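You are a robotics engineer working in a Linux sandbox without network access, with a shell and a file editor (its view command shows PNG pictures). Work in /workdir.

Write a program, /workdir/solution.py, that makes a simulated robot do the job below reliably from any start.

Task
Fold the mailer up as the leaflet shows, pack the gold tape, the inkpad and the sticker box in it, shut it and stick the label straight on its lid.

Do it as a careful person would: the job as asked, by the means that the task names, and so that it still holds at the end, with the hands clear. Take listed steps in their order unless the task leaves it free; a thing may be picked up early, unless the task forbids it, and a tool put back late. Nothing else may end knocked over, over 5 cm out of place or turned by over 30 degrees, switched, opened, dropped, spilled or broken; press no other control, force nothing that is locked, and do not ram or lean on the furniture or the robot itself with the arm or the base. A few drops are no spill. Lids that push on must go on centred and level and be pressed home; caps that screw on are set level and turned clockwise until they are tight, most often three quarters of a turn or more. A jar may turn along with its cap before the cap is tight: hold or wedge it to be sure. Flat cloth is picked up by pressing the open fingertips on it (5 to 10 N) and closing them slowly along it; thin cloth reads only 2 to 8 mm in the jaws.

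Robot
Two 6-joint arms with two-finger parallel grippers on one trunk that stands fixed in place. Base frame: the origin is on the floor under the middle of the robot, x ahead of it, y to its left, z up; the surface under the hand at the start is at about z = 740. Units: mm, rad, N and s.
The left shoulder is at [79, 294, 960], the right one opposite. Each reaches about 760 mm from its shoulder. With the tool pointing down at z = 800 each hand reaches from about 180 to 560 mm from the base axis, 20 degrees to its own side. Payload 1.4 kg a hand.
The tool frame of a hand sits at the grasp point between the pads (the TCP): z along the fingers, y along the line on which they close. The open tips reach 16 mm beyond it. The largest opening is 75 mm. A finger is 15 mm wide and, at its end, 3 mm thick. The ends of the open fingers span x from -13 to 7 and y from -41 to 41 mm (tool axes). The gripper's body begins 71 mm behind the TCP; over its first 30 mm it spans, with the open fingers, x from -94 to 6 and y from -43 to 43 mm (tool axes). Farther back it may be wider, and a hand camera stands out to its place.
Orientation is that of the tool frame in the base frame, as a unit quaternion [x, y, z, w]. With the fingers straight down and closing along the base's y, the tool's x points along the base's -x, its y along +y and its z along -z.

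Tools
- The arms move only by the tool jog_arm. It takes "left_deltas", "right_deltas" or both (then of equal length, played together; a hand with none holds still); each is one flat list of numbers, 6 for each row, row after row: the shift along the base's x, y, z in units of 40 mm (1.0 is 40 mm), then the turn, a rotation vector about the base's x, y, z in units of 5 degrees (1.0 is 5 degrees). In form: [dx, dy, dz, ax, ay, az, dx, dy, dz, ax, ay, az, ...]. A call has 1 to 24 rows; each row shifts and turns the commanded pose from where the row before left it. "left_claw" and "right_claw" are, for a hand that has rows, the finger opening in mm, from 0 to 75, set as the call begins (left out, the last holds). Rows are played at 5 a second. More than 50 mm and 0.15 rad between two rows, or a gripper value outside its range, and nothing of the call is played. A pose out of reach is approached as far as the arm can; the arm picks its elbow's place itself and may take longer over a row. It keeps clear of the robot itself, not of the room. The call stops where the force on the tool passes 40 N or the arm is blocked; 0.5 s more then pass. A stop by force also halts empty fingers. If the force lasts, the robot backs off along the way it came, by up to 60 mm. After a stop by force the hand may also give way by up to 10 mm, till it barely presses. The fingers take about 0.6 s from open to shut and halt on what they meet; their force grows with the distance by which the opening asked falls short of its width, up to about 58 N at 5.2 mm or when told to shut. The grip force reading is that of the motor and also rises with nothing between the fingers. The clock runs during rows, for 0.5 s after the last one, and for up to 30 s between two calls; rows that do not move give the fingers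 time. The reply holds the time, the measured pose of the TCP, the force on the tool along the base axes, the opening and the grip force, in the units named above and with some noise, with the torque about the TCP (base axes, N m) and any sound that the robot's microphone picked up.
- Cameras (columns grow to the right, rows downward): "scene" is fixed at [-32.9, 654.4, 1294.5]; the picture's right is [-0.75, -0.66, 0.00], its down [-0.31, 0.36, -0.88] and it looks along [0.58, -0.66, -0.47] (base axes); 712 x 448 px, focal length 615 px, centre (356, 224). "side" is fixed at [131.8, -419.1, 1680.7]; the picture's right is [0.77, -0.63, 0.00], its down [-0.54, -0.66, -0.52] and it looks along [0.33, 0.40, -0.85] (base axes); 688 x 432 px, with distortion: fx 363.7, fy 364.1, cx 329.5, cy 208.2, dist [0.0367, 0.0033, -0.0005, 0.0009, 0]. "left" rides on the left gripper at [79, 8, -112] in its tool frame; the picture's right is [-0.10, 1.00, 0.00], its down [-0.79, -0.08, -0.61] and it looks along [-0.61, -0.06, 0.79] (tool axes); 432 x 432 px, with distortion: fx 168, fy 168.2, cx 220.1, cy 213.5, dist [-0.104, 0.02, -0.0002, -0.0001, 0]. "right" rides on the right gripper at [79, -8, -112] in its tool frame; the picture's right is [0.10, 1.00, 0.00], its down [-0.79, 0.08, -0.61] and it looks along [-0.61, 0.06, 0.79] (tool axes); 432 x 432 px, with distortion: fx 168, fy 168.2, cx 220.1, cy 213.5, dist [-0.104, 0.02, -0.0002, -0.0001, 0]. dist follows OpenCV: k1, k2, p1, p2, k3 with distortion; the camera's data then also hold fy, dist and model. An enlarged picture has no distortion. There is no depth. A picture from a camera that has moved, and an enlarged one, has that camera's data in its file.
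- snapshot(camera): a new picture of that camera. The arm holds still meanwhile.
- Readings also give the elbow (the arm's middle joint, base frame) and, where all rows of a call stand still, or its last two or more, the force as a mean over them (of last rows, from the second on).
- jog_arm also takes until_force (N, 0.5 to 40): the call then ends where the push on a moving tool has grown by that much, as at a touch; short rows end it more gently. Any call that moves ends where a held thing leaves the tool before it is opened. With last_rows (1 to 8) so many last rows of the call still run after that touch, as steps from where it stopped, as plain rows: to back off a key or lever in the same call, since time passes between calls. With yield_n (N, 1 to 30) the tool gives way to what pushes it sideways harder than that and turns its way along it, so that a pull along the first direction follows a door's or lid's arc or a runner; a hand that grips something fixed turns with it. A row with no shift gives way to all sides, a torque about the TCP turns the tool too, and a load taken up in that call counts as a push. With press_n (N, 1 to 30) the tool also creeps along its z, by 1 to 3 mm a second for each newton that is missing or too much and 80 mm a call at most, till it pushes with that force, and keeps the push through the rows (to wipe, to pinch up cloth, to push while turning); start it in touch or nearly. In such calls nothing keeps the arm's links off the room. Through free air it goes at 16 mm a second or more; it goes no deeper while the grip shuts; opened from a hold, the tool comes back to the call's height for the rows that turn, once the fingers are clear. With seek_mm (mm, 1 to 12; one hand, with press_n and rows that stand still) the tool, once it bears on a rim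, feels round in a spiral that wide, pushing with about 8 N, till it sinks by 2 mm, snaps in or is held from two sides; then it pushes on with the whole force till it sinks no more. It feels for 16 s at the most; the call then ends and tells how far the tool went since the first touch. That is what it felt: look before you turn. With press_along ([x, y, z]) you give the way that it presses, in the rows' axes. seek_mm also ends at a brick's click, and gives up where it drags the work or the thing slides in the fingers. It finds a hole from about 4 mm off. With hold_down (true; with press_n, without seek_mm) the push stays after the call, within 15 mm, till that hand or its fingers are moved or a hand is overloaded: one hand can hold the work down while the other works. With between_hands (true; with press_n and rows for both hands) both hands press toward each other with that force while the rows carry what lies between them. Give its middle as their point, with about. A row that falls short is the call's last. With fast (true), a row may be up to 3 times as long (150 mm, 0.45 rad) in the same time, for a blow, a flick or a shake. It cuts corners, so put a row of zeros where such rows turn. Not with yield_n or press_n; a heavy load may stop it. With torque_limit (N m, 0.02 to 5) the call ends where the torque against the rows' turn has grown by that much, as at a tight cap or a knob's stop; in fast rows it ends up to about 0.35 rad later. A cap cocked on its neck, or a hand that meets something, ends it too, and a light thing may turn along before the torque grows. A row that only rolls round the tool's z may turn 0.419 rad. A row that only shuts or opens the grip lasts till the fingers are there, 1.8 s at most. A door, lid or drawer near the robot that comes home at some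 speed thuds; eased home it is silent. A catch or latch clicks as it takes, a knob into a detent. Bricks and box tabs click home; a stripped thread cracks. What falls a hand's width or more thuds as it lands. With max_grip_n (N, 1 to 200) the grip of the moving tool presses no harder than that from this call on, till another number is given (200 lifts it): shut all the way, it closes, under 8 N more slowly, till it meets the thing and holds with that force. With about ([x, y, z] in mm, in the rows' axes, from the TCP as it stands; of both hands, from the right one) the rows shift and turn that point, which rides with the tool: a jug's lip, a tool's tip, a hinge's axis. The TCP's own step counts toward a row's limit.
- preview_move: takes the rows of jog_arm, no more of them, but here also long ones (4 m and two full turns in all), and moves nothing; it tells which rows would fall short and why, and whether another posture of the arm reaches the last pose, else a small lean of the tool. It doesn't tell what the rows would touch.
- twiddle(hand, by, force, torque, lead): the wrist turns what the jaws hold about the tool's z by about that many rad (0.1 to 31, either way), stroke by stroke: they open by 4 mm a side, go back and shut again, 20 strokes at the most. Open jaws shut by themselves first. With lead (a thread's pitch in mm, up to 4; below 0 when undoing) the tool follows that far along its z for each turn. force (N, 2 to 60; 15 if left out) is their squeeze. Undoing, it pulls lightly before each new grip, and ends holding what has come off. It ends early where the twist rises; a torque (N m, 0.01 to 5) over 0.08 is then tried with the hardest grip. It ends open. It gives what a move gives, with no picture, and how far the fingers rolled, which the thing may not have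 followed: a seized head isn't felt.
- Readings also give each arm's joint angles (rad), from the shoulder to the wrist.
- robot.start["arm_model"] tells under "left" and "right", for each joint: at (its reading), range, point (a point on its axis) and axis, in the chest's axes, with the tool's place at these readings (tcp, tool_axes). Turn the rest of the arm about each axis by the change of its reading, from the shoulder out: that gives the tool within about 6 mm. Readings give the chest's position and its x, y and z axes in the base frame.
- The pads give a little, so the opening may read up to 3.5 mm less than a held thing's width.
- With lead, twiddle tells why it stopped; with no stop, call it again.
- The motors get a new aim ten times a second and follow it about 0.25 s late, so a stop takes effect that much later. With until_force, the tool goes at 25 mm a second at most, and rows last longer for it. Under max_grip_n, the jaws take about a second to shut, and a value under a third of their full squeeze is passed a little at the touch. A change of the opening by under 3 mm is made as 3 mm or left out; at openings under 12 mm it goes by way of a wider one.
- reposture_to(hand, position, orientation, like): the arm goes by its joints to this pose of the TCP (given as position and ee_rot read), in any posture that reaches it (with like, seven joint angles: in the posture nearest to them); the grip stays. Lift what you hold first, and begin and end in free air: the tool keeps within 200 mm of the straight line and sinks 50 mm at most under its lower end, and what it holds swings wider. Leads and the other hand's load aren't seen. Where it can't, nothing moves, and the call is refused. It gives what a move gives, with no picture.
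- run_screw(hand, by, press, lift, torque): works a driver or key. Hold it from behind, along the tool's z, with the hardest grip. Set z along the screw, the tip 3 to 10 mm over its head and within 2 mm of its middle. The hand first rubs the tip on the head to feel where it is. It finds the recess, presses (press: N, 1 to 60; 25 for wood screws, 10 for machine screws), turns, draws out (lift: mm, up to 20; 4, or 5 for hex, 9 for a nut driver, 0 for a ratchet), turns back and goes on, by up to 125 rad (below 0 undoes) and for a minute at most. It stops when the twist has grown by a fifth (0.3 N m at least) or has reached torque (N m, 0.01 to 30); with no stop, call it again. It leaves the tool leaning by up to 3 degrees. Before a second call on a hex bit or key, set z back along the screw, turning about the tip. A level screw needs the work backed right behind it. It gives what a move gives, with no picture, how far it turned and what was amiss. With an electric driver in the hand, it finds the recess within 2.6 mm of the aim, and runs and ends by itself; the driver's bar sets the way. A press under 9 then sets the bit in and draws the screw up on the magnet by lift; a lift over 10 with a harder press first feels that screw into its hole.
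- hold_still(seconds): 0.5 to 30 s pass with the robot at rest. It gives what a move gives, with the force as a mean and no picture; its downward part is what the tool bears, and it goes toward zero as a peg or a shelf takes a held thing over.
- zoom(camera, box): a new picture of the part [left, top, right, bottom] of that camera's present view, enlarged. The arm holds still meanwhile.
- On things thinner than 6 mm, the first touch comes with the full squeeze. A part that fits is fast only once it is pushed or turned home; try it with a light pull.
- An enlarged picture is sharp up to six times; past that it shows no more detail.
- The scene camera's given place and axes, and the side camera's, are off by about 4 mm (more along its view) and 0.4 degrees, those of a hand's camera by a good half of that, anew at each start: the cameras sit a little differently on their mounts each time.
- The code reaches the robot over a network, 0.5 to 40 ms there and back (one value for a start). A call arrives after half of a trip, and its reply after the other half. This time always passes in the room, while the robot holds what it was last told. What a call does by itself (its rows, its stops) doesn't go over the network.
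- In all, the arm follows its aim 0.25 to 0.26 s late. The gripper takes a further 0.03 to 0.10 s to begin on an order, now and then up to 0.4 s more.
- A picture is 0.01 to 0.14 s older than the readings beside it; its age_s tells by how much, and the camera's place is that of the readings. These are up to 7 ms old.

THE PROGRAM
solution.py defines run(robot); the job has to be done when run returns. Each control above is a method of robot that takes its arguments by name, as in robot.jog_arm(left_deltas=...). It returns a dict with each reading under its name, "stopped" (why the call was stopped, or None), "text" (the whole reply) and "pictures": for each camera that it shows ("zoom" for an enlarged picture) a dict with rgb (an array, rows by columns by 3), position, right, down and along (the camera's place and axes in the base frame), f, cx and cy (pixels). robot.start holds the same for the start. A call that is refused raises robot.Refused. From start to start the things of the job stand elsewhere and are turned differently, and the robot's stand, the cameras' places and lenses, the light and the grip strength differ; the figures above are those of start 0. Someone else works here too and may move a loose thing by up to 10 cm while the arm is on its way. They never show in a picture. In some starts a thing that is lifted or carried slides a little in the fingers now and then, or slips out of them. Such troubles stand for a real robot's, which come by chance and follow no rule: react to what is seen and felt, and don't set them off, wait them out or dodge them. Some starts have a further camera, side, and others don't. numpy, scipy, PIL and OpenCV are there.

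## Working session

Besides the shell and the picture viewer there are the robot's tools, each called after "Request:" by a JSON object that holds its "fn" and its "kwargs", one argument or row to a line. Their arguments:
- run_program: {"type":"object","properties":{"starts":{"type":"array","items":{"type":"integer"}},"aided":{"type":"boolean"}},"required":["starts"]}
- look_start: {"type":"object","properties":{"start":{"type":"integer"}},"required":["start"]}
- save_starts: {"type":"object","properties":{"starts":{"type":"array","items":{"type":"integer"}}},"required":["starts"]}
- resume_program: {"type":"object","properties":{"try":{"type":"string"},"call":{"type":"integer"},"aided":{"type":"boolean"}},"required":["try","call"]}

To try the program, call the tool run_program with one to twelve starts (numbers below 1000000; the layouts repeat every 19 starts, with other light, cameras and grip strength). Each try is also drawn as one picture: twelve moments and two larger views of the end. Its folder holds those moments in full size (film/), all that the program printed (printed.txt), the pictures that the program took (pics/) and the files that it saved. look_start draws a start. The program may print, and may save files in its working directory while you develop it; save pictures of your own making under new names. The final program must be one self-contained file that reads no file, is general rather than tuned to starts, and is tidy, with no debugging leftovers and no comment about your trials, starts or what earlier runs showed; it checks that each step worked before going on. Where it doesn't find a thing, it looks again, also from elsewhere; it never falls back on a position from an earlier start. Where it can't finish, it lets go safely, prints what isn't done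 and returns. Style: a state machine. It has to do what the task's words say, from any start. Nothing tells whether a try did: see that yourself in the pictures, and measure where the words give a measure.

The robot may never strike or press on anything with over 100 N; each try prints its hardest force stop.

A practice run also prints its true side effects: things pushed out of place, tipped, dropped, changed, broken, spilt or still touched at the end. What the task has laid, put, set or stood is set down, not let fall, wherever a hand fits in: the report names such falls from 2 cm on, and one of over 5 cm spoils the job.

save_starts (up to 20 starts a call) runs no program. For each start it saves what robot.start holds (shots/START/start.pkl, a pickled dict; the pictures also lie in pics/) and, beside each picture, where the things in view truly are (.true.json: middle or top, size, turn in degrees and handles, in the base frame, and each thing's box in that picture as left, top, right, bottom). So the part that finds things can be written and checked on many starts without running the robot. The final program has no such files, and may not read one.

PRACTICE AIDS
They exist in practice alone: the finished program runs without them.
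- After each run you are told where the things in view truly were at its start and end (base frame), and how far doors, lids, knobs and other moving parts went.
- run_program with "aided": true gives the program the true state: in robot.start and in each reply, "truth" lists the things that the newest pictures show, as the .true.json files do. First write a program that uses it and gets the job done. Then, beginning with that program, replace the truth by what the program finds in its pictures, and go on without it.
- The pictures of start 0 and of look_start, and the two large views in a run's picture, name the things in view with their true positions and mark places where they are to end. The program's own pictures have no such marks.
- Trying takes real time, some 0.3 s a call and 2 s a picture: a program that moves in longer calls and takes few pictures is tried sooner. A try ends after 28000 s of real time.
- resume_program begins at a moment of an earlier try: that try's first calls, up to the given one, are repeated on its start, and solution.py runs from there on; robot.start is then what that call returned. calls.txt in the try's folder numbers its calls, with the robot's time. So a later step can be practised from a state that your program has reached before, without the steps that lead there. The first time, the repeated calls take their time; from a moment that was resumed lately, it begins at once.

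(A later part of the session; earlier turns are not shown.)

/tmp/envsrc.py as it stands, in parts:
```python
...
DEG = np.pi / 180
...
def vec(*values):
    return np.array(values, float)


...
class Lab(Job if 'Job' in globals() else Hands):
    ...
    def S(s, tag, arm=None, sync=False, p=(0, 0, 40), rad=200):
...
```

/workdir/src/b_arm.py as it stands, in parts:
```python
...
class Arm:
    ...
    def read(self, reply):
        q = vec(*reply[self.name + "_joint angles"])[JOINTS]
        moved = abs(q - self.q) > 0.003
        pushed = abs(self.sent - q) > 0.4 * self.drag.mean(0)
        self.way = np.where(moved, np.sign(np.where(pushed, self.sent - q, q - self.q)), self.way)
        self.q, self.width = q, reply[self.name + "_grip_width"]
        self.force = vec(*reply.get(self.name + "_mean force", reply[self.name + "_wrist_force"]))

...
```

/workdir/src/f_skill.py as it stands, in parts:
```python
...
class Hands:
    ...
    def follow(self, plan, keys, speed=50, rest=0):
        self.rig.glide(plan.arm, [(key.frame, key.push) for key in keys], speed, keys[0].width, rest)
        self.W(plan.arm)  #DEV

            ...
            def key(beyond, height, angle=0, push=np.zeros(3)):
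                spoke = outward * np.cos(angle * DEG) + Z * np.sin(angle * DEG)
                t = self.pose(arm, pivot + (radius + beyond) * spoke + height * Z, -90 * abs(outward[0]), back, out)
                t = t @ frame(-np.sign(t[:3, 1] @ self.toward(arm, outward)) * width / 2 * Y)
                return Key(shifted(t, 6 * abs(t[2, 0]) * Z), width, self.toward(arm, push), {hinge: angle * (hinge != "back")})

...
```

```bash
cd /workdir && cat src/c_card.py src/e_room.py src/f_skill.py
```

```text
# ---------------------------------------------------------------- the mailer
# Its frame lies on the board under the middle of its floor: x toward the lid, y to the left.

CARD = 3.0


def mirrored(half):
    return half + [(x, -y) for x, y in half[::-1] if y]


class Panel:
    """A stiff piece of the blank, hinged to its parent; its outline is that of the flat blank."""

    def __init__(self, name, parent, pivot, axis, outline):
        self.name, self.parent = name, parent
        self.pivot, self.axis = vec(*pivot, CARD / 2), vec(*axis)
        self.outline = vec(*outline)
        if cv2.contourArea(self.outline.astype("f4"), True) < 0:
            self.outline = self.outline[::-1]
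        self.corner = self.outline.min(0) - 2
        self.mask = np.zeros((2 * (self.outline.max(0) + 2 - self.corner)).astype(int)[::-1], np.uint8)
        cv2.fillPoly(self.mask, [np.round(2 * (self.outline - self.corner)).astype(np.int32)], 1)

    def covers(self, points):
        cell = np.clip(np.round(2 * (points[:, :2] - self.corner)), 0, vec(*self.mask.shape[::-1]) - 1).astype(int)
        return self.mask[cell[:, 1], cell[:, 0]] > 0


def blank():
    notch = [(-91.3, 0), (-92.1, 4.2), (-94.5, 7.8), (-98.1, 10.2), (-102.3, 11)]
    flap = [(202.3, 74.5), (227, 74.5), (234.6, 72.7), (240.8, 68.2), (245, 62), (247, 54.5)]
    ear = [(54.5, 87.4), (54.5, 130.5), (58.5, 134.7), (85, 134.7), (98.6, 109), (100.4, 87.4)]
    wing = [(105, 79.4), (108, 90.5), (117.8, 102.3), (133, 113.4), (147.5, 121.1), (181.2, 121.1), (195.4, 79.4)]
    panels = [Panel("floor", None, (0, 0), Z, mirrored([(-51.5, 90.9), (51.5, 90.9)])),
              Panel("front", "floor", (-51.5, 0), Y, mirrored(notch + [(-102.3, 87.4), (-51.5, 87.4)])),
              Panel("back", "floor", (51.5, 0), -Y, mirrored([(51.5, 87.4), (102.3, 87.4)])),
              Panel("lid", "back", (102.3, 0), -Y, mirrored([(102.3, 79.4), (202.3, 79.4)])),
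              Panel("flap", "lid", (202.3, 0), -Y, mirrored(flap))]
    for side, s in (("left ", 1), ("right ", -1)):
        for name, parent, outline in (
                ("front ear", "front", [(-x, y) for x, y in ear]),
                ("back ear", "back", ear),
                ("wing", "lid", wing),
                ("outer", "floor", [(-51.5, 90.9), (-53, 97), (-53, 141.9), (53, 141.9), (53, 97), (51.5, 90.9)]),
                ("top", side + "outer", [(-48.5, 141.9), (-48.5, 148.5), (48.5, 148.5), (48.5, 141.9)]),
                ("inner", side + "top", [(-48.5, 148.5), (-45.8, 197.5), (45.8, 197.5), (48.5, 148.5)])):
            panels.append(Panel(side + name, parent, (0, s * outline[0][1]), s * X, [(x, s * y) for x, y in outline]))
    return {panel.name: panel for panel in panels}


PANELS = blank()
HINGES = list(PANELS)[1:]


def rim_of(panel):
    """Points along a panel's outline, their outward normals, and which lie on a cut edge."""
    points, normals = [], []
    for a, b in zip(panel.outline, np.roll(panel.outline, -1, 0)):
        length = np.linalg.norm(b - a)
        if length > 7:
            along = (b - a) / length
            for s in np.linspace(2.5, length - 2.5, max(2, int(length / 3.5))):
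                points.append([*(a + s * along), CARD / 2])
                normals.append([along[1], -along[0], 0])
    points, normals = vec(*points), vec(*normals)
    kin = [p for p in PANELS.values() if p.parent == panel.name or p.name == panel.parent]
    cut = ~np.any([p.covers(points + 0.8 * normals) for p in kin], 0)
    return points, normals, cut


RIMS = {name: rim_of(panel) for name, panel in PANELS.items()}


def panel_frames(base, angles):
    """For each panel, the motion from the flat blank to where it is at these hinge angles."""
    frames = {"floor": base}
    for name in HINGES:
        panel = PANELS[name]
        frames[name] = frames[panel.parent] @ about(panel.pivot, panel.axis * angles.get(name, 0) * DEG)
    return frames


def card_depth(frames, eye, rays, skip=None):
    """How far each ray runs, in its own lengths, till it meets a panel."""
    depth = np.full(len(rays), np.inf)
    for k, (name, panel) in enumerate(PANELS.items()):
        start, ways = carry(inverse(frames[name]), eye), rays @ frames[name][:3, :3]
        reach = (CARD / 2 - start[2]) / np.where(abs(ways[:, 2]) < 1e-9, 1e-9, ways[:, 2])
        hit = (reach > 0) & (reach < depth) & panel.covers(start + reach[:, None] * ways)
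        if skip is not None:
            hit &= skip != k
        depth[hit] = reach[hit]
    return depth


# ---------------------------------------------------------------- room to move in

def lattice(*spans):
    """All points of a grid, each axis given as (from, to, count)."""
    return np.stack(np.meshgrid(*[np.linspace(*span) for span in spans]), -1).reshape(-1, len(spans))


def skin(corners, pitch):
    """Points all over a solid that is made of stacked rectangles."""
    points = []
    for a, b in zip(corners.reshape(-1, 4, 3), corners.reshape(-1, 4, 3)[1:]):
        for level in np.linspace(a, b, int(abs(b - a).max() / pitch) + 2):
            for i, j in ((0, 1), (1, 3), (3, 2), (2, 0)):
                points += list(np.linspace(level[i], level[j], int(abs(level[j] - level[i]).max() / pitch) + 1, False))
    return vec(*points)


def cloud_of(name):
    low, high = PANELS[name].outline.min(0), PANELS[name].outline.max(0)
    grid = lattice(*[(a, b, int((b - a) / 8) + 2) for a, b in zip(low, high)], (CARD / 2, CARD / 2, 1))
    corners = np.c_[PANELS[name].outline, np.full(len(PANELS[name].outline), CARD / 2)]
    return np.vstack([RIMS[name][0], corners, grid[PANELS[name].covers(grid)]])


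SKINS = [skin(corners, pitch) for (_, corners), pitch in zip(BODY + 2 * FINGER, [22] * 4 + [7, 12, 18] * 2)]
CLOUDS = {name: cloud_of(name) for name in PANELS}
FINGERTIPS = (4, 5, 7, 8)
Key = namedtuple("Key", "frame width push angles", defaults=(np.zeros(3), None))
Plan = namedtuple("Plan", "arm keys shapes merit")


@lru_cache(64)
def card_cloud(base, angles):
    frames = panel_frames(np.frombuffer(base).reshape(4, 4), dict(angles))
    return {name: carry(frames[name], CLOUDS[name]) for name in PANELS}


def around(*spans):
    """Options and their costs, cheapest first. Each span is (liked value, step, steps down, steps up)."""
    counts = lattice(*[(-down, up, down + up + 1) for _, _, down, up in spans])
    costs = 0.35 * (abs(counts) ** 1.4).sum(1)
    liked, steps = vec(*spans).T[:2]
    return [(costs[k], liked + steps * counts[k]) for k in np.argsort(costs, kind="stable")]


class Shape:
    """The space that an arm takes up in one posture."""

    def __init__(self, arm, q, width):
        self.hand, axes, joints = arm.linkage(q + arm.error(q, 0))
        self.solids = arm.solids(self.hand, width)
        self.skin = np.vstack([carry(t, points) for (t, _, _), points in zip(self.solids, SKINS)])
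        self.stem = self.skin[carry(inverse(self.hand), self.skin)[:, 2] < -20]
        wrist = carry(self.hand, [-44, 0, -182])
        elbow = joints[2] + 45 * cross(unit(joints[3] - joints[2]), axes[2])
        self.balls = np.vstack([np.linspace(elbow, joints[3], 7), wrist + np.outer([0, 35, 70], axes[4])])

    def distance(self, points, skip=()):
        """About how far the nearest of some points is from the arm; below zero inside it."""
        least = np.linalg.norm(points[::4, None] - self.balls, axis=2).min() - 42
        local = carry(inverse(self.hand), points)
        points = points[(abs(local - [10, 0, -105]) < [150, 110, 155]).all(1)]
        for k, (t, planes, _) in enumerate(self.solids):
            if k not in skip and len(points):
                planes = planes @ inverse(t)
                least = min(least, (planes[:, :3] @ points.T + planes[:, 3:]).max(0).min())
        return min(least, 45)

    def apart(self, other):
        links = np.linalg.norm(self.balls[:, None] - other.balls, axis=2).min() - 84
        return min(self.distance(other.skin), other.distance(self.skin), links) - 12


class Block:
    """A box that the arms keep away from."""

    def __init__(self, place, size, margin):
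        self.frame, self.half, self.margin = place, vec(*size) / 2, margin

    def distances(self, points):
        beyond = abs(carry(inverse(self.frame), points)) - self.half
        return np.linalg.norm(np.maximum(beyond, 0), axis=-1) + np.minimum(beyond.max(-1), 0)


class Room:
    """Tells how much room a posture leaves, and finds clear ways."""

    def __init__(self, rig, mailer):
        self.rig, self.mailer, self.random = rig, mailer, np.random.default_rng(0)
        self.blocks = {"trunk": Block(frame([-60, 0, 435]), (400, 1000, 870), 10)}
        for arm in rig.arms:
            self.blocks[arm.name + " shoulder"] = Block(frame(arm.points[0]), (90, 90, 120), 10)

    def card(self, angles=None):
        """Points all over each panel, with some creases at other angles than now."""
        angles = {**self.mailer.angles(), **(angles or {})}
        return card_cloud(self.mailer.frame.tobytes(), tuple(angles.items()))

    def gaps(self, shape, card, touch=(), others=()):
        """The room to spare toward each thing. The fingers may meet the things named in touch."""
        gaps = {}
        for name, block in self.blocks.items():
            points = shape.stem if name in touch else shape.skin
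            gaps[name] = min(block.distances(points).min(), block.distances(shape.balls[2:]).min() - 40) - block.margin
        spared = [points for name, points in card.items() if name not in touch]
        touched = [points for name, points in card.items() if name in touch]
        if spared:
            gaps["card"] = shape.distance(np.vstack(spared))
        if touched:
            gaps["work"] = shape.distance(np.vstack(touched), FINGERTIPS)
        if others:
            gaps["other arm"] = min(map(shape.apart, others))
        return gaps

    def other(self, arm):
        other = self.rig.other(arm)
        return [Shape(other, other.aim, other.claw)] + [Shape(other, other.sent, other.claw)] * int(other.push.any())

    def spare(self, arm, keys, touch=(), others=(), floor=-np.inf):
        """The least room along some key poses, and the arm's shapes there. Gives up below a floor."""
        q, least, shapes = None, np.inf, []
        number = -1  #DEV
        for key in keys:
            number += 1  #DEV
            q = arm.solve(key.frame, q)
            if q is None:
                self.tight = "reach", number  #DEV
                return -np.inf, []
            shapes.append(Shape(arm, q, key.width))
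            pushed = q + arm.strain(q, key.push)
            gaps = self.gaps(shapes[-1], self.card(key.angles), touch, others)
            gaps["joints"] = 100 * (min(arm.room(q), arm.room(pushed) + 0.06) - 0.1)
            if np.linalg.norm(key.push) > 2:
                shapes.append(Shape(arm, pushed, key.width))
                gaps["aim"] = min(map(shapes[-1].apart, others), default=np.inf)
            if min(gaps.values()) < least: self.tight = min(gaps, key=gaps.get), number  #DEV
            least = min(least, *gaps.values())
            if least <= floor:
                break
        return least, shapes

    def choose(self, arm, keys_for, options, touch=(), others=(), enough=8):
        """Of options in the order of their cost, the one that best combines low cost with room."""
        best, choice = -16, None
        for cost, option in options:
            if enough - cost <= best:
                break
            keys = keys_for(*option)
            room, shapes = self.spare(arm, keys, touch, others, best + cost)
            if min(room, enough) - cost > best and room > -6:
                best, choice = min(room, enough) - cost, Plan(arm, keys, shapes, room - cost)
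                said = option, room, self.tight  #DEV
        if choice is None:
            r = [(round(self.spare(arm, keys_for(*o), touch, others)[0], 0), self.tight, o.tolist()) for _, o in options[:150]]; log("no plan", r[0], max(r))  #DEV
            raise Trouble("the %s hand has no room for this" % arm.name)
        log("plan", arm.name[0], said[0], "room %.0f" % said[1], *said[2])  #DEV
        return choice

    def way(self, arm, q, width, extra=0):
        """Postures along a clear way from the arm's last aim to another one."""
        card, other = self.card(), self.other(arm)

        def room_at(posture):
            return min(self.gaps(Shape(arm, posture, width), card, (), other).values())

        def line(a, b):
            hands = [arm.chain(a + (b - a) * share)[0] for share in (0, 0.5, 1)]
            distance, angle = np.add(gap(*hands[:2]), gap(*hands[1:]))
            return list(np.linspace(a, b, int(distance / 16 + angle / 0.16) + 2)[1:])

        need = min(room_at(arm.aim) - 1, room_at(q) - 1, 8 + extra)
        ends = arm.goal(), arm.linkage(q + arm.error(q, 0))[0]
        for attempt in range(120):
            stops, reach = [], min(25 * attempt, 200)
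            scatter = self.random.uniform(-1, 1, 3) * np.clip(8 * (attempt - 4), 0, 120)
            for end, seed in zip(ends, (arm.aim, q)) if attempt else ():
                spin = self.random.uniform(-1, 1, 3) * np.clip(0.02 * (attempt - 20), 0, 0.4)
                stops.append(arm.solve(shifted(end @ frame(-reach / 2 * Z, turn(spin)), reach / 2 * Z + scatter), seed))
            if any(stop is None or room_at(stop) < need for stop in stops):
                continue
            stops = [arm.aim, *stops, q]
            if all(room_at(posture) >= need for a, b in zip(stops, stops[1:]) for posture in line(a, b)):
                return stops
        raise Trouble("the %s hand has no clear way" % arm.name)

    def travel(self, arm, target, claw=None, speed=220, extra=0):
        """Brings the fingertips through free air to a frame."""
        q = arm.solve(target)
        if q is None:
            raise Trouble("the %s hand cannot reach %s" % (arm.name, target[:3, 3].round()))
        stops, rows = self.way(arm, q, max(arm.width, claw or 0), extra), [arm.aim]
        for a, b in zip(stops, stops[1:]):
            distance, angle = gap(arm.chain(a)[0], arm.chain(b)[0])
            rows += list(np.linspace(a, b, int(max(5 * distance, 1600 * angle, 1200 * abs(b - a).max()) / speed) + 2)[1:])
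        rows[-1:-1] = [q + share * (rows[-2] - q) for share in (0.4, 0.12)]
        self.rig.play({arm: rows}, None if claw is None else {arm: claw}, 1, {arm: np.zeros(3)})
        self.rig.learn_drag(arm)


# ---------------------------------------------------------------- handling the card

FLAT_ON_BOARD = ("board", "floor", "back", "lid", "left outer", "right outer")
LIMIT = 140                     # degrees to which a crease can be bent


def pointing(yaw=0, lean=(0, 0)):
    """Tool axes: straight down, turned by yaw, then leant so that the wrist goes toward x and y. In degrees."""
    return turn(vec(-lean[1], lean[0], 0) * DEG) @ turn(Z * yaw * DEG) @ DOWN


class Hands:
    """The ways in which the hands hold, lift and bend the card."""

    def __init__(self, robot):
        self.robot, self.belief = robot, Belief()
        self.rig = Rig(robot, self.belief)
        self.left, self.right = self.rig.arms
        self.mailer = Mailer(self.belief, 752.0)
        self.room = Room(self.rig, self.mailer)

    def pose(self, arm, point, yaw=0, back=0, out=0, tip=(0, 0, 0)):
        """The hand frame that puts a spot of the fingers at a point of the mailer's frame.

        All is given as for the left hand and mirrored for the right one."""
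        flip = vec(1, arm.side, 1)
        return self.mailer.frame @ frame(flip * point, pointing(arm.side * yaw, (-back, arm.side * out))) @ frame(-flip * tip)

    def toward(self, arm, way):
        return self.mailer.frame[:3, :3] @ (vec(1, arm.side, 1) * way)

    def view(self, camera, box=None):
        reply = self.robot.snapshot(camera=camera) if box is None else self.robot.zoom(camera=camera, box=[float(b) for b in box])
        return View(self.rig, camera, next(iter(reply["pictures"].values())))

    def glance(self, arm, slid=1.0):
        """Updates the mailer from a picture by a hand's camera."""
        self.belief.loosen("place", [slid, slid, slid / 2])
        view = self.view(arm.name)
        seen = self.mailer.match(view)
        self.report(view, seen)  #DEV
        return seen

    def follow(self, plan, keys, speed=50, rest=0):
        self.rig.glide(plan.arm, [(key.frame, key.push) for key in keys], speed, keys[0].width, rest)
        self.W(plan.arm)  #DEV

    def reach(self, plan):
        self.room.travel(plan.arm, plan.keys[0].frame, plan.keys[0].width)

    def let_go(self, arm):
        if arm.push.any():
            self.rig.press(arm, np.zeros(3), rows=2)
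            self.rig.move(arm, shifted(arm.goal() @ frame(-12 * Z), 8 * Z))

    def hold(self, work, width, force, options):
        """Presses the card on the board with the hand that a piece of work leaves free."""
        arm = self.rig.other(work.arm)

        def keys_for(x, y, yaw, tilt):
            t = self.pose(arm, vec(x, y, CARD + 6 * abs(np.sin(tilt * DEG))), yaw) @ frame(axes=turn(-tilt * DEG * Y))
            return [Key(shifted(t @ frame(-12 * Z), 14 * Z), width)] + [Key(t, width, -force * Z, work.keys[-1].angles)] + [
                Key(t, width, angles=key.angles) for key in work.keys[:-1:2]]

        self.let_go(arm)
        plan = self.room.choose(arm, keys_for, options, FLAT_ON_BOARD, work.shapes)
        self.reach(plan)
        self.rig.move(arm, shifted(plan.keys[1].frame, 4 * Z), speed=80)
        self.rig.settle(arm, within=2.5, tries=2)
        self.rig.move(arm, shifted(plan.keys[1].frame, -1.5 * Z), speed=20)
        self.rig.press(arm, -force * Z)
        self.W(arm)  #DEV

    def plan_flick(self, arm, hinge, edge, outward, upto, squeeze, lift):
        """Raises a cut edge off the board with the pad of one finger, turning it round a crease."""
        outward, width = vec(*outward, 0), 30
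        pivot = vec(*edge, 0) + outward * (outward @ (PANELS[hinge].pivot * [1, arm.side, 1] - vec(*edge, 0)))
        radius = np.linalg.norm(vec(*edge, 0) - pivot)

        def keys_for(lean, tilt):
            back, out = (lean * outward + tilt * cross(outward, Z))[:2] * [-1, 1]

            def key(beyond, height, angle=0, push=np.zeros(3)):
                spoke = outward * np.cos(angle * DEG) + Z * np.sin(angle * DEG)
                t = self.pose(arm, pivot + (radius + beyond) * spoke + height * Z, -90 * abs(outward[0]), back, out)
                t = t @ frame(-np.sign(t[:3, 1] @ self.toward(arm, outward)) * width / 2 * Y)
                return Key(shifted(t, 6 * abs(t[2, 0]) * Z), width, self.toward(arm, push), {hinge: angle * (hinge != "back")})

            keys = [key(4, 7), key(3.5, -1.5), key(-2, -1.5, 0, -2 * Z - 1.5 * outward),
                    key(-2, -1.5, 0, -3 * Z - squeeze * outward)]
            for a in np.linspace(2, upto, 6):
                spoke, tangent = (outward * np.cos(b * DEG) + Z * np.sin(b * DEG) for b in (a, a + 90))
                keys.append(key(0, 0, a, lift * (1 + a / 115) * tangent - squeeze * (1 - a / 170) * spoke))
            return keys + [key(12 + radius * (1 / np.cos(upto * DEG) - 1) / 2, 0, upto)._replace(angles=None)]

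        touch = ("board", "front", arm.name + " inner")
        return self.room.choose(arm, keys_for, around((12, 4, 1, 1), (0, 4, 1, 1)), touch)

    def flick(self, plan):
        arm, keys = plan.arm, plan.keys
        self.reach(plan)
        self.rig.settle(arm, within=1.2, tries=3)
        self.follow(plan, keys[1:2], 20)
        self.follow(plan, keys[2:4] + keys[3:4], 15)
        self.follow(plan, keys[4:5], 10)
        self.follow(plan, keys[5:-1], 45, 1)
        self.S("flicked", arm)  #DEV
        self.follow(plan, keys[-1:], 100, 1)

    def against(self, t, width, name, angles):
        """Shifts a hand frame till its fingers just touch the outer face of a panel."""
        panel = panel_frames(self.mailer.frame, {**self.mailer.angles(), **angles})[name]
        normal, points, shifts = panel[:3, 2], self.room.card(angles)[name], []
        for k, (part, planes, corners) in enumerate(Arm.solids(t, width)):
            if k in FINGERTIPS and (width < 10 or part[:3, 1] @ normal < 0):
                planes = planes @ inverse(part)
                rate = planes[:, :3] @ normal + 1e-9
                reach = (points @ planes[:, :3].T + planes[:, 3]) / rate
                leave = np.where(rate < 0, reach, np.inf).min(1)
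                enter = np.where(rate > 0, reach, -np.inf).max(1)
                shifts += list(enter[enter < leave])
                shifts += list(-carry(inverse(panel) @ part, corners[corners[:, 2] == 0])[:, 2])
        return shifted(t, min(shifts) * normal)

    def plan_bend(self, arm, hinge, name, spot, moment, width, stance, options, start=None, touch=()):
        """A sweep of the fingers that bends a crease to its limit, pushing at a spot of a panel's outer face."""
        start = self.mailer.angle(hinge) if start is None else start
        spot = vec(spot[0], arm.side * spot[1], 0)
        lever = np.linalg.norm(cross(PANELS[hinge].axis, spot - PANELS[hinge].pivot))

        def keys_for(*option):
            keys = []
            for angle in np.linspace(start, LIMIT, int((LIMIT - start) / 18) + 2):
                panel = panel_frames(self.mailer.frame, {**self.mailer.angles(), hinge: angle})[name]
                t = frame(carry(panel, spot), self.pose(arm, spot, *stance(angle / LIMIT, *option))[:3, :3])
                push = panel[:3, 2] * moment / lever * min(1, (angle - start) / 15)
                keys.append(Key(self.against(t, width, name, {hinge: angle}), width, push, {hinge: angle}))
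                if angle == start:
                    keys.insert(0, Key(shifted(keys[0].frame, -7 * panel[:3, 2]), width, angles={hinge: angle}))
            return keys

        return self.room.choose(arm, keys_for, options, (name, *touch))

    def bend(self, plan, hinge, seconds=8):
        """Sweeps a panel over, holds it there for the crease to take a set, and eases it back."""
        arm, keys = plan.arm, plan.keys
        self.follow(plan, keys[1:], 70, 2)
        self.rig.press(arm, 1.3 * keys[-1].push + 1.5 * unit(keys[-1].push), rest=2)
        self.W(arm); self.S("bent", arm)  #DEV
        self.robot.hold_still(seconds=seconds)
        back = [key._replace(push=key.push * np.clip((key.angles[hinge] - 85) / 60, 0, 1))
                for key in keys[::-1] if key.angles[hinge] > 52]
        self.follow(plan, back, 90)
        self.mailer.expect(hinge, 82, 5)
```

```bash
cd /workdir && cat src/dev.py exp/common.py exp/prim.py exp/e1.py exp/e2.py tools/build.py tools/dry.py tools/last.sh tools/pics.sh
```

```text
# ================================================================ DEV ONLY
import pickle, base64, zlib, time, traceback, json
np.set_printoptions(precision=1, suppress=True, linewidth=220)
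TN = {"front": "front wall", "back": "back wall", "lid": "lid", "flap": "tuck flap"}
for _s in ("left ", "right "):
    TN.update({_s + "front ear": _s + "front ear", _s + "back ear": _s + "back ear", _s + "wing": _s + "lid wing",
               _s + "outer": _s + "outer wall", _s + "top": _s + "wall top", _s + "inner": _s + "inner wall"})
SHORT = {n: (''.join(w[0] for w in n.split()).upper() if ' ' in n else n) for n in HINGES}


class Tap:
    """Counts calls, keeps the last truth, prints unusual replies."""
    def __init__(self, robot, n=0):
        self._r, self.n, self.start, self.Refused = robot, n, robot.start, robot.Refused
        self.truth = robot.start.get('truth') or []
        self.t = 0
    def __getattr__(self, name):
        if name.startswith('__'): raise AttributeError(name)
        def call(**kw):
            r = getattr(self._r, name)(**kw)
            self.n += 1
            if r.get('truth'): self.truth = r['truth']
            self.t = r.get('time', self.t)
            if name not in ('zoom', 'snapshot', 'preview_move'):
                self.last = r
                for line in r['text'].split('\n'):
                    if not line.startswith(('time', 'left_', 'right_', 'chest', 'left joints allow', 'right joints allow')):
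                        print('   !', self.n, line[:300])
            return r
        return call


def truth_of(tr):
    T = {t['name']: t for t in tr}
    return T, {n: T['mailer ' + TN[n]]['now'] for n in HINGES if 'mailer ' + TN[n] in T}


def overlay(view, mailer, name, scale=2):
    im = cv2.resize(view.rgb.astype('u1')[:, :, ::-1], None, fx=scale, fy=scale, interpolation=cv2.INTER_CUBIC)
    if hasattr(view, 'marks'):
        for p, o, f in zip(*view.marks):
            cv2.circle(im, tuple(np.round((p + .5) * scale - .5).astype(int).tolist()), 1, (0, 255, 0) if f and abs(o) < 1 else (0, 0, 255), -1)
    cv2.imwrite(name, im)


class _P(pickle.Pickler):
    def persistent_id(self, o):
        if isinstance(o, Tap): return 'tap'
        if isinstance(o, type) and globals().get(o.__name__) is o and o.__module__ == Tap.__module__: return 'cls:' + o.__name__


def dump(obj, name):
    with open(name, 'wb') as f: _P(f).dump(obj)


def undump(data, tap):
    import io
    u = pickle.Unpickler(io.BytesIO(data)); u.persistent_load = lambda p: tap if p == 'tap' else globals()[p[4:]]
    return u.load()


def log(*a):
    print(*[np.array2string(x, precision=1, separator=',').replace(' ', '').replace('.,', ',').replace('.]', ']') if isinstance(x, np.ndarray) else x for x in a])
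DRY = False


class Lab(Job if 'Job' in globals() else Hands):
    def truth(s):
        T, A = truth_of(s.robot.truth); m = T.get('mailer')
        return A, m and vec(*m['centre'], wrapped(m['yaw'] + 90, 360), m['tilt'])
    def S(s, tag, arm=None, sync=False, p=(0, 0, 40), rad=200):
        if arm and not isinstance(arm, str): s.view(arm.name)
        else:
            cam = arm or 'side'; v = s.fixed[cam]; P = carry(s.mailer.frame, p); u = v.project(P); h = v.focal[0] * rad / np.linalg.norm(P - v.eye)
            s.view(cam, np.r_[np.maximum(u - [h, h * .63], 0), np.minimum(u + [h, h * .63], v.size)])
        A, m = s.truth()
        log('#%d' % s.robot.n, tag, ' '.join(f'{SHORT[n]}={a:.0f}' for n, a in A.items() if abs(a) > 2), m)
        if sync:
            for n, a in A.items(): s.mailer.expect(n, a, .5)
            if m is not None: s.belief.reset('place', m[[0, 1, 3]], .5)
        return A
    def report(s, view, seen):
        A, m = s.truth()
        log('#%d' % s.robot.n, 'saw', view.camera, seen, ' '.join(f'{SHORT[n]}={a:.0f}' + (f'({s.mailer.angle(n):.0f})' if abs(s.mailer.angle(n) - a) > 2.5 else '') for n, a in A.items() if abs(a) > 2 or abs(s.mailer.angle(n) - a) > 2.5), 'err', None if m is None else s.belief['place'] - m[[0, 1, 3]])
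        rgb = view.rgb; view.rgb = rgb.astype('u1'); dump((view, s.mailer, s.robot.truth, getattr(s, 'prior', None)), f'v{s.robot.n}.pkl'); view.rgb = rgb
    def W(s, a):
        M = inverse(s.mailer.frame)
        log('    ', a.name[0], (M @ a.hand())[:3, 3], 'miss', M[:3, :3] @ (a.hand()[:3, 3] - a.goal()[:3, 3]), 'F', a.force.round(), 'w', a.width)
    def mark(s, name):
        dump((s, s.robot.n), f'ck_{name}.pkl'); print('CHECKPOINT', name, s.robot.n, 't', s.robot.t)
    def setup(s):
        rig = s.rig
        s.fixed = {c: View(rig, c, s.robot.start['pictures'][c]) for c in ('scene', 'side') if c in s.robot.start['pictures']}
        for v in s.fixed.values(): v.rgb = None
        T, _ = truth_of(s.robot.truth); _, m = s.truth()
        s.belief.reset('place', m[[0, 1, 3]], .3)
        fr = lambda t: frame(t['centre'], turn(Z * (t['yaw'] + 90) * DEG))
        b = fr(T['blue project board']) if 'blue project board' in T else s.mailer.frame @ frame([73, 0, -6])
        s.room.blocks.update(board=Block(b, (370, 800, 12), 3), table=Block(b @ frame([150, 0, -26]), (700, 1600, 40), 3), leaflet=Block(b @ frame([300, 0, 120]), (100, 800, 260), 5),
                             feeder=Block(fr(T['label']) @ frame([55, 0, -38]), (118, 120, 75), 6), label=Block(fr(T['label']), (56, 85, 2), 6))
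        for k, (x, y, z, yaw, back, out) in enumerate([(-40, 120, 90, -25, 0, 0), (20, 110, 90, -60, 0, 20), (-60, 120, 70, 10, 15, 15)]):
            rig.move_both({a: [s.pose(a, vec(x, y, z), yaw, back, out)] for a in rig.arms}, rest=3, speed=200)
            for a in rig.arms:
                rig.learn_drag(a)
                if k < 1: s.view(a.name, [95, 110, 345, 300]).find_fingers()
                s.glance(a, 0.01)
        s.mark('cal')


def run(robot):
    tap = Tap(robot)
    if RESUME:
        lab, tap.n = undump(zlib.decompress(base64.b64decode(RESUME)), tap)
    else:
        lab = Lab(tap); lab.setup()
    try:
        experiment(lab, lab.rig, lab.left, lab.right)
    except Exception:
        print(traceback.format_exc().split("\n")[-2][:300], [(f.name, f.lineno) for f in traceback.extract_tb(__import__("sys").exc_info()[2])][1:])
def wall_grip(s, arm, angle, phi=25, y=45, r=31, tilt=0, base=None):
    """hand frame that holds the front wall at an angle"""
    M = s.mailer.frame
    return (M if base is None else base) @ about(PANELS['back'].pivot, tilt * DEG * Y) @ about(PANELS['front'].pivot, (angle - 90) * DEG * Y) @ inverse(M) @ s.pose(arm, vec(-51.5, y, 1.5 + r), -90, 0, phi)

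def front(s, rig, L, R):
    args = (L, 'back', (-102.3, 50), (-1, 0), 45, 5.5, 1.6)
    p = s.plan_flick(*args)
    s.hold(p, 70, 20, around((97, 1, 0, 0), (15, 15, 2, 3), (-90, 10, 2, 2), (25, 6, 2, 2)))
    s.reach(p); s.glance(L)
    s.flick(s.plan_flick(*args)); s.S('rel', L); s.mark('tilted')
    g = wall_grip(s, L, 53, tilt=7)
    rig.move(L, g @ frame(-30 * Z), claw=54); rig.move(L, g, speed=60); s.W(L); s.S('astride', L)
    rig.grip(L, 0, 4); s.W(L); s.S('grip', L)
    s.let_go(R); rig.move(R, s.pose(R, vec(30, 130, 110), -90, 0, 25))
    rig.move(L, *[wall_grip(s, L, a, tilt=t) for a, t in ((65, 3), (80, 0), (95, -1), (112, -1))], speed=70, push=-3 * Z, rest=1); s.W(L); s.S('crank', L); s.S('crank')
    s.mark('gripped')
def experiment(s, rig, L, R):
    front(s, rig, L, R)
def experiment(s, rig, L, R):
    p = s.plan_flick(L, 'back', (-102.3, 50), (-1, 0), 45, 4.5, 1.6)
    s.hold(p, 70, 20, around((97, 1, 0, 0), (45, 15, 2, 3), (-90, 10, 2, 2), (25, 6, 2, 2)))
    s.reach(p); s.glance(L); s.mark('held')
    Mx = s.mailer.frame[:3, 0]; w = 30
    def f(b, z): return s.pose(L, vec(-102.3 - b, 50, z), -90, 10, 0) @ frame(w / 2 * Y)
    def say(tag, pic):
        if pic:
            v = s.fixed['scene']; u = v.project(carry(s.mailer.frame, [-102, 50, 6])); s.view('scene', np.r_[u - [24, 16], u + [24, 16]])
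        s.view('left'); A, _ = s.truth()
        log(tag, carry(inverse(s.mailer.frame) @ L.hand(), -w / 2 * Y), 'card %.1f' % ((A.get('back', 0) * 154 + A.get('front', 0) * 51 + A.get('lid', 0) * 205) * DEG), L.force.round())
    for sq in (3, 6):
        rig.move(L, f(9, 18), f(4, 6), claw=w, push=0 * Z); rig.settle(L)
        rig.move(L, f(3.5, -1.5), speed=20); say('down', sq == 3)
        rig.glide(L, [(f(-2, -1.5), 1.5 * Mx - 2 * Z)] + [(f(-2, -1.5), sq * Mx - 2 * Z)] * 2, 15); say('sq', 1)
        for z in (1, 4, 4, 8, 8, 12, 16, 16):
            rig.glide(L, [(f(-2, z), sq * Mx + z * .06 * Z)] * 2, 30); say(z, z in (1, 12))
        rig.move(L, f(9, 20), f(-12, 22), f(-12, -1), f(-12, 18), push=0 * Z)
#!/usr/bin/env python3
"""build.py exp/file.py [checkpoint.pkl]  -> solution.py for an experiment"""
import sys,glob,base64,zlib
src=''.join(open(f).read() for f in sorted(glob.glob('/workdir/src/[a-z]_*.py')))+open('/workdir/src/dev.py').read()+open('/workdir/exp/common.py').read()+'\n\n'+open('/workdir/exp/prim.py').read()+'\n\n'+open(sys.argv[1]).read()
res=base64.b64encode(zlib.compress(open(sys.argv[2],'rb').read())).decode() if len(sys.argv)>2 else ''
open('/workdir/solution.py','w').write(src+f'\nRESUME = {res!r}\n')
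compile(src,'solution.py','exec')
#!/usr/bin/env python3
"""kinematic dry run of solution.py: dry.py LAYOUT [x y]  (uses the checkpoint built in, if any)"""
import sys,pickle,glob,json,os,time,numpy as np
G={'__name__':'sol'};exec(compile(open('/workdir/solution.py').read(),'solution.py','exec'),G)
s=int(sys.argv[1])%19;st=pickle.load(open(f'/workdir/shots/{s}/start.pkl','rb'))
T={}
for f in glob.glob(f'/workdir/shots/{s}/pics/*.true.json'):
    d=json.load(open(f))
    for t in (d if isinstance(d,list) else d['things']): T[t['name']]=t
if len(sys.argv)>2: T['mailer']['centre'][:2]=map(float,sys.argv[2:4]);T['mailer']['yaw']=-90
st['truth']=[t for n,t in T.items() if not n.startswith('mailer ')]
class Fake:
    start=st;Refused=RuntimeError
    def snapshot(s,camera,box=None): return {'pictures':{camera:st['pictures'][camera]}}
    zoom=snapshot
    def hold_still(s,seconds): tm[0]+=seconds; return {"text":"time"}
tm=[0]
def send(self,orders,claws=None,**o):
    tm[0]+=max(map(len,orders.values()))*.2+.5
    for a,r in orders.items():
        S=G['Shape'];o=self.other(a);O=[S(o,o.sent,o.claw),S(o,o.aim,o.claw)]
        d=np.array([[min(x.distance(y.skin),y.distance(x.skin)) for y in O] for x in [S(a,q,a.claw) for q in r[::2]]])
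        if d.min()<int(os.environ.get('NEAR',14)): print('    near other',a.name,d.min(0).round(),'row',d.min(1).argmin()*2,'of',len(r))
        a.sent=r[-1];a.q=a.aim.copy();a.force=np.zeros(3)
        if claws and a in claws:a.claw=claws[a];a.width=max(a.claw,2)
G['Rig'].send=send;G['Mailer'].match=lambda *a,**k:(99,100);G['dump']=lambda *a:0
for n in('report','W','S','mark'): setattr(G['Lab'],n,lambda *a,**k:{})
G['View'].find_fingers=lambda s:True;G['DRY']=True
os.chdir('/tmp');t0=time.time()
G['run'](Fake());print('dry done',round(tm[0]),'s; cpu',round(time.time()-t0))
#!/bin/bash
# print the newest run's output
D=$(ls -d /workdir/runs/*/ | sort | tail -1); echo $D; grep -v '^[ .-]*$' $D/printed.txt | cut -c1-${1:-230}
#!/bin/bash
# pics.sh cols width [first] [count]: montage of the newest run's program pictures -> /tmp/m.png
D=${RUN:-$(ls -d /workdir/runs/*/ | sort | tail -1)}
/workdir/tools/mont.py /tmp/m.png $1 $2 $(ls $D/pics/*.png | grep -v /000_ | grep -E "${PAT:-.}" | tail -n +${3:-1} | head -${4:-100})
```

```bash
cd /workdir && cat src/d_sight.py && cat tools/env.py
```

```text
# ---------------------------------------------------------------- sight

class View:
    """A picture, with the camera and the arms as they stood when it was taken."""

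    def __init__(self, rig, camera, picture):
        self.rig, self.belief, self.camera = rig, rig.belief, camera
        self.rgb = np.asarray(picture["rgb"]).astype(np.float32)
        self.size = vec(*self.rgb.shape[1::-1])
        self.focal = vec(picture["f"], picture.get("fy", picture["f"]))
        self.centre = vec(picture["cx"], picture["cy"]) - 0.5
        self.dist = vec(*picture["dist"]) if picture.get("dist") is not None else np.zeros(5)
        self.given = camera_frame(picture)
        self.arm = next((arm for arm in rig.arms if arm.name == camera), None)
        self.postures = {arm: (arm.q.copy(), arm.way.copy(), arm.width) for arm in rig.arms}
        if camera + " lens" not in self.belief.blocks:
            self.belief.reset(camera + " lens", np.zeros(6), [3, 3, 6, 5, 5, 5])
        self.belief.reset("shake", np.zeros(6), [0.3, 0.3, 0.3, 1.5, 1.5, 1.5] if self.arm else 0.2)
        self.update()

    def update(self):
        """Places the camera by the present belief."""
        carrier = self.given
        if self.arm:
            q, way, _ = self.postures[self.arm]
            carrier = self.arm.linkage(q + self.arm.error(q, way))[0] @ nudge(self.belief["shake"]) @ self.arm.mount
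        else:
            carrier = carrier @ nudge(self.belief["shake"])
        self.frame = carrier @ nudge(self.belief[self.camera + " lens"])
        self.eye = self.frame[:3, 3]

    def sway(self):
        """How the camera shifts and turns with each number of the belief."""
        blocks, out = self.belief.blocks, np.zeros((6, len(self.belief.mean)))
        if self.arm:
            out = self.arm.sway(*self.postures[self.arm][:2], self.eye)
        out[:, blocks[self.camera + " lens"]] = twist_columns(self.frame, self.eye)
        out[:, blocks["shake"]] = twist_columns(self.frame @ inverse(self.arm.mount) if self.arm else self.frame, self.eye)
        return out

    def project(self, points):
        local = (np.asarray(points, float) - self.eye) @ self.frame[:3, :3]
        flat = np.clip(local[..., :2] / np.maximum(local[..., 2:], 1e-3), -8, 8)
        x, y = flat[..., 0], flat[..., 1]
        r = x * x + y * y
        k1, k2, p1, p2, k3 = self.dist
        grow = np.maximum(1 + r * (k1 + r * (k2 + r * k3)), 0.6)
        bent = np.stack([x * grow + 2 * p1 * x * y + p2 * (r + 2 * x * x),
                         y * grow + p1 * (r + 2 * y * y) + 2 * p2 * x * y], -1)
        return np.clip(self.centre + self.focal * bent, -9999, 9999)

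    def rays(self, pixels):
        bent = (np.asarray(pixels, float).reshape(-1, 1, 2) - self.centre) / self.focal
        flat = cv2.undistortPoints(bent, np.eye(3), self.dist).reshape(-1, 2)
        return unit(np.c_[flat, np.ones(len(flat))]) @ self.frame[:3, :3].T

    def on_level(self, pixels, height):
        rays = self.rays(pixels)
        return self.eye + rays * ((height - self.eye[2]) / np.minimum(rays[:, 2:], -1e-3))

    def shows(self, pixels, margin=3):
        return ((pixels >= margin) & (pixels <= self.size - 1 - margin)).all(-1)

    def sample(self, pixels, image=None):
        grid = np.asarray(pixels, np.float32)
        return cv2.remap(self.rgb if image is None else image, grid[..., 0], grid[..., 1], cv2.INTER_LINEAR,
                         borderMode=cv2.BORDER_REPLICATE)

    def hidden(self, points, margin=3.0):
        """Which points an arm hides."""
        hidden, rays = np.zeros(len(points), bool), points - self.eye
        for arm, (q, way, width) in self.postures.items():
            hand, _, joints = arm.linkage(q + arm.error(q, way))
            for k, (t, planes, _) in enumerate(arm.solids(hand, width)):
                if arm is self.arm and k in (2, 3):
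                    continue
                height = planes[:, :3] @ carry(inverse(t), self.eye) + planes[:, 3] - margin
                rate = rays @ (t[:3, :3] @ planes[:, :3].T) + 1e-9
                reach = -height / rate
                enter = np.maximum(np.where(rate < 0, reach, 0).max(1), 0)
                hidden |= enter < np.minimum(np.where(rate > 0, reach, 1).min(1), 1)
            for a, b in zip(joints[:4], joints[1:5]):
                for ball in np.linspace(a, b, int(np.linalg.norm(b - a) / 35) + 2) - self.eye:
                    share = np.clip(rays @ ball / (rays * rays).sum(1), 0, 1)
                    hidden |= np.linalg.norm(share[:, None] * rays - ball, axis=1) < 55
        return hidden

    def gradient(self, points, normals):
        """Change of each point's pixel along its normal as the point moves."""
        pixels = self.project(points)
        return np.stack([((self.project(points + 0.1 * axis) - pixels) * normals).sum(1) * 10 for axis in (X, Y, Z)], 1)

    def find_fingers(self):
        """Learns how the hand's camera sits on its mount from where it sees the open fingertips."""
        hand, steps = self.arm.hand(), np.arange(-8, 8.01, 0.1)
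        slopes, misses = np.zeros((4, len(self.belief.mean))), []
        for side in (1, -1):
            tip = carry(hand, [6, side * (self.arm.width / 2 + 1.9), 0])
            up = unit(cross(self.eye - tip, hand[:3, 1]))
            across = unit(cross(self.eye - tip, up))
            patch = self.sample(self.project(tip - steps[:, None, None] * up + steps[:, None] * across))[..., 2]
            dark = patch < (np.percentile(patch[-20:], 10) + np.percentile(patch[:40], 30)) / 2
            row = np.argmax(dark.sum(1) > 14)
            if not 10 < row < 140 or not 18 < dark[row + 10].sum() < 45:
                return False
            for way, miss in ((up, -steps[row]), (across, steps[dark[row + 5]].mean())):
                slopes[len(misses), self.belief.blocks[self.camera + " lens"]] = -way @ twist_columns(self.frame, tip)[:3]
                misses.append(miss)
        self.belief.learn(slopes, vec(*misses), 0.25)
        self.update()
        return misses


def is_pink(rgb):
    r, g, b = np.moveaxis(np.log(rgb + 8), -1, 0)
    return (r - g > 0.08) & (r + b - 2 * g > 0.1) & (r - b > -0.06) & (rgb[..., 0] > 45)


class Mailer:
    """Where the mailer is and how far each crease is bent, kept up to date from pictures."""

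    def __init__(self, belief, board):
        self.belief, self.board = belief, board
        belief.reset("place", np.zeros(3), 100)
        belief.reset("level", np.zeros(3), 0.05)
        for name in HINGES:
            self.expect(name, 0, 0.05)

    def expect(self, name, angle, spread):
        self.belief.reset(name, angle, spread)

    def angle(self, name):
        return float(self.belief[name][0])

    def angles(self):
        return {name: self.angle(name) for name in HINGES}

    @property
    def frame(self):
        (x, y, spin), (z, roll, pitch) = self.belief["place"], self.belief["level"]
        return frame([x, y, self.board + z], turn(Z * spin * DEG) @ turn(vec(roll, pitch, 0) * DEG))

    def frames(self):
        return panel_frames(self.frame, self.angles())

    def edges(self, view, frames):
        """Outline points that this view should show against something other than card."""
        owners, locals_, points, outward, tangents, banded = [], [], [], [], [], []
        for k, (name, (rim, normals, cut)) in enumerate(RIMS.items()):
            t = frames[name]
            sight = unit(carry(inverse(t), view.eye) - rim)
            along = cross(Z, normals)
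            across = unit(cross(along, sight))
            across *= np.sign((across * normals).sum(1))[:, None]
            local = rim + CARD / 2 * np.where(cut[:, None], np.sign(sight[:, 2:]) * Z, across)
            keep = abs(sight[:, 2]) > 0.15
            owners.append(np.full(keep.sum(), k))
            locals_.append(local[keep])
            points.append(carry(t, local[keep]))
            outward.append(across[keep] @ t[:3, :3].T)
            tangents.append(along[keep] @ t[:3, :3].T)
            banded.append((cut * (sight * normals).sum(1) * CARD)[keep])
        owners, locals_, points, outward, tangents, banded = map(
            np.concatenate, (owners, locals_, points, outward, tangents, banded))
        distance = np.linalg.norm(points - view.eye, axis=1)
        pixel = (distance / view.focal[0])[:, None]
        good = view.shows(view.project(points), 5) & ~view.hidden(points)
        for inset in (0, 2):
            good &= card_depth(frames, view.eye, unit(points - inset * pixel * outward - view.eye), owners) > distance - 3
        clear = np.ones(len(points), bool)
        for reach in (1.5, 4):
            clear &= np.isinf(card_depth(frames, view.eye, unit(points + reach * pixel * outward - view.eye), owners))
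        good &= clear
        return owners[good], locals_[good], points[good], outward[good], tangents[good]

    def slopes(self, view, frames, owners, points, normals):
        """Change of each point's pixel along its normal with each number of the belief."""
        gradient = view.gradient(points, normals)
        slopes = -np.c_[gradient, cross(points - view.eye, gradient)] @ view.sway()
        blocks, base = self.belief.blocks, frames["floor"]
        moment = cross(points - base[:3, 3], gradient) * DEG
        slopes[:, blocks["place"]] = np.c_[gradient[:, :2], moment[:, 2]]
        slopes[:, blocks["level"]] = np.c_[gradient[:, 2], moment @ base[:3, :2]]
        for k, name in enumerate(PANELS):
            mine = owners == k
            while name != "floor" and mine.any():
                panel, t = PANELS[name], frames[name]
                swing = cross(t[:3, :3] @ panel.axis, points[mine] - carry(t, panel.pivot))
                slopes[mine, blocks[name].start] = (swing * gradient[mine]).sum(1) * DEG
                name = panel.parent
        return slopes

    def match(self, view):
        """Fits the model to the card's outline in a view. Gives the points found and looked for."""
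        belief = self.belief
        prior, stiffness = belief.mean.copy(), np.linalg.inv(belief.cov)
        pink, cov = is_pink(view.rgb).astype(np.float32), belief.cov
        widest = None
        for shrink in (1, 0.7, 0.45, 0.25, 0.12, 0, 0):
            frames = self.frames()
            owners, locals_, points, outward, tangents = self.edges(view, frames)
            if len(points) < 8:
                belief.mean = prior
                return 0, len(points)
            pixels = view.project(points)
            normals = unit((view.project(points + tangents) - pixels)[:, ::-1] * [1, -1])
            normals *= np.sign(((view.project(points + outward) - pixels) * normals).sum(1))[:, None]
            slopes = self.slopes(view, frames, owners, points, normals)
            doubt = np.sqrt(((slopes @ belief.cov) * slopes).sum(1))
            reach = np.clip(2.5 * doubt, 0, 36) * shrink + 3
            offsets, found = find_edges(view, pink, pixels, normals, reach)
            scale = np.maximum(0.6, (reach - 3) / 5)[found]
            a, b, step = slopes[found], offsets[found], np.zeros(len(prior))
            for _ in range(6):
                weights = 1 / (scale ** 2 + (b - a @ step) ** 2) / 3
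                curvature = stiffness + a.T @ (a * weights[:, None])
                step = np.linalg.solve(curvature, a.T @ (weights * b) + stiffness @ (prior - belief.mean))
            belief.mean = belief.mean + step
            view.update()
        belief.cov = np.linalg.inv(curvature)
        belief.cov = (belief.cov + belief.cov.T) / 2
        view.marks = pixels, offsets, found
        return int((abs(b - a @ step) < 1).sum()), len(points)


def find_edges(view, pink, pixels, normals, reach):
    """For each pixel, how far along its normal the pink ends, and whether it does within reach."""
    steps = np.arange(-reach.max() - 3, reach.max() + 3.01, 0.5)
    line = pixels[:, None] + normals[:, None] * steps[:, None]
    sums = np.cumsum(view.sample(line, pink), 1)
    drop = 2 * sums[:, 6:-6] - sums[:, :-12] - sums[:, 12:]
    steps = steps[6:-6] + 0.25
    drop[(abs(steps) > reach[:, None]) | ~view.shows(line[:, 6:-6])] = 0
    best = np.argmax(drop - 1.5 * abs(steps) / reach[:, None], 1)
    found = drop[np.arange(len(best)), best] > 4
    fine = np.arange(-2.5, 2.51, 0.25)
    colours = view.sample(pixels[:, None] + normals[:, None] * (steps[best][:, None] + fine)[..., None])
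    change = unit(colours[:, -1] - colours[:, 0])
    darker = colours[:, 0, 0] - colours[:, -1, 0] > 0.25 * colours[:, 0, 0]
    change[darker] = -X
    rate = np.maximum((np.diff(colours, axis=1) * change[:, None]).sum(2), 0) ** 2
    return steps[best] + rate @ (fine[1:] - 0.125) / (rate.sum(1) + 1e-6), found
import glob,sys
_src=''.join(open(f).read() for f in sorted(glob.glob('/workdir/src/[a-z]_*.py')))+open('/workdir/src/dev.py').read()+open('/workdir/exp/common.py').read()
open('/tmp/envsrc.py','w').write(_src)
exec(compile(_src,'/tmp/envsrc.py','exec'),globals())
def load(f): return undump(open(f,'rb').read(),None)
def lastrun(): return sorted(glob.glob('/workdir/runs/*/'))[-1]
def tile(ims,cols,out='/tmp/m.png'):
    H=max(i.shape[0] for i in ims);W=max(i.shape[1] for i in ims);M=np.zeros((H*((len(ims)+cols-1)//cols),W*cols,3),'u1')
    for k,i in enumerate(ims):M[k//cols*H:k//cols*H+i.shape[0],k%cols*W:k%cols*W+i.shape[1]]=i
    cv2.imwrite(out,M)
```

View /workdir/start0/pics/000_scene.png

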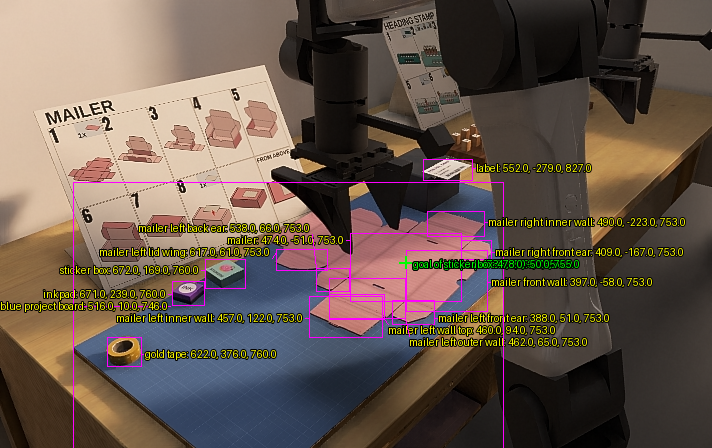

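```bash
cd /workdir && python3 - <<'E'
s=open('src/f_skill.py').read()
old=s[s.index("            keys = [key(4, 7), key(3.5"):s.index("            return keys + [key(12")]
new='''            keys = [key(4, 7), key(3.5, -1.5), key(-2, -1.5, 0, -2 * Z - 1.5 * outward),
                    key(-2, -1.5, 0, -2 * Z - squeeze * outward)]
            for a in np.r_[vec(1, 4, 8) / radius / DEG, np.linspace(16 / radius / DEG, upto, 5)]:
                spoke, tangent = (outward * np.cos(b * DEG) + Z * np.sin(b * DEG) for b in (a, a + 90))
                help_up = min(0.06 * radius * a * DEG, lift * (1 + a / 115))
                keys.append(key(-2, 0, a, help_up * tangent - squeeze * (1 - a / 170) * spoke))
'''
s=s.replace(old,new)
old=s[s.index("        self.follow(plan, keys[4:5], 10)"):s.index('        self.S("flicked"')]
new='''        self.follow(plan, keys[4:7], 8, 1)
        self.follow(plan, keys[7:8], 15)
        self.follow(plan, keys[8:-1], 35, 1)
'''
s=s.replace(old,new)
open('src/f_skill.py','w').write(s)
s=open('exp/prim.py').read().replace("45, 5.5, 1.6","45, 5, 1.4")
open('exp/prim.py','w').write(s)
E
tools/build.py exp/e1.py runs/027_start3/ck_cal.pkl && tools/dry.py 3
```

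```text
plan l [12,0] room 7 table 1
plan r [97,30,-90,37] room 9 other arm 7
plan l [12,0] room 7 table 1
dry done 35 s; cpu 1
```

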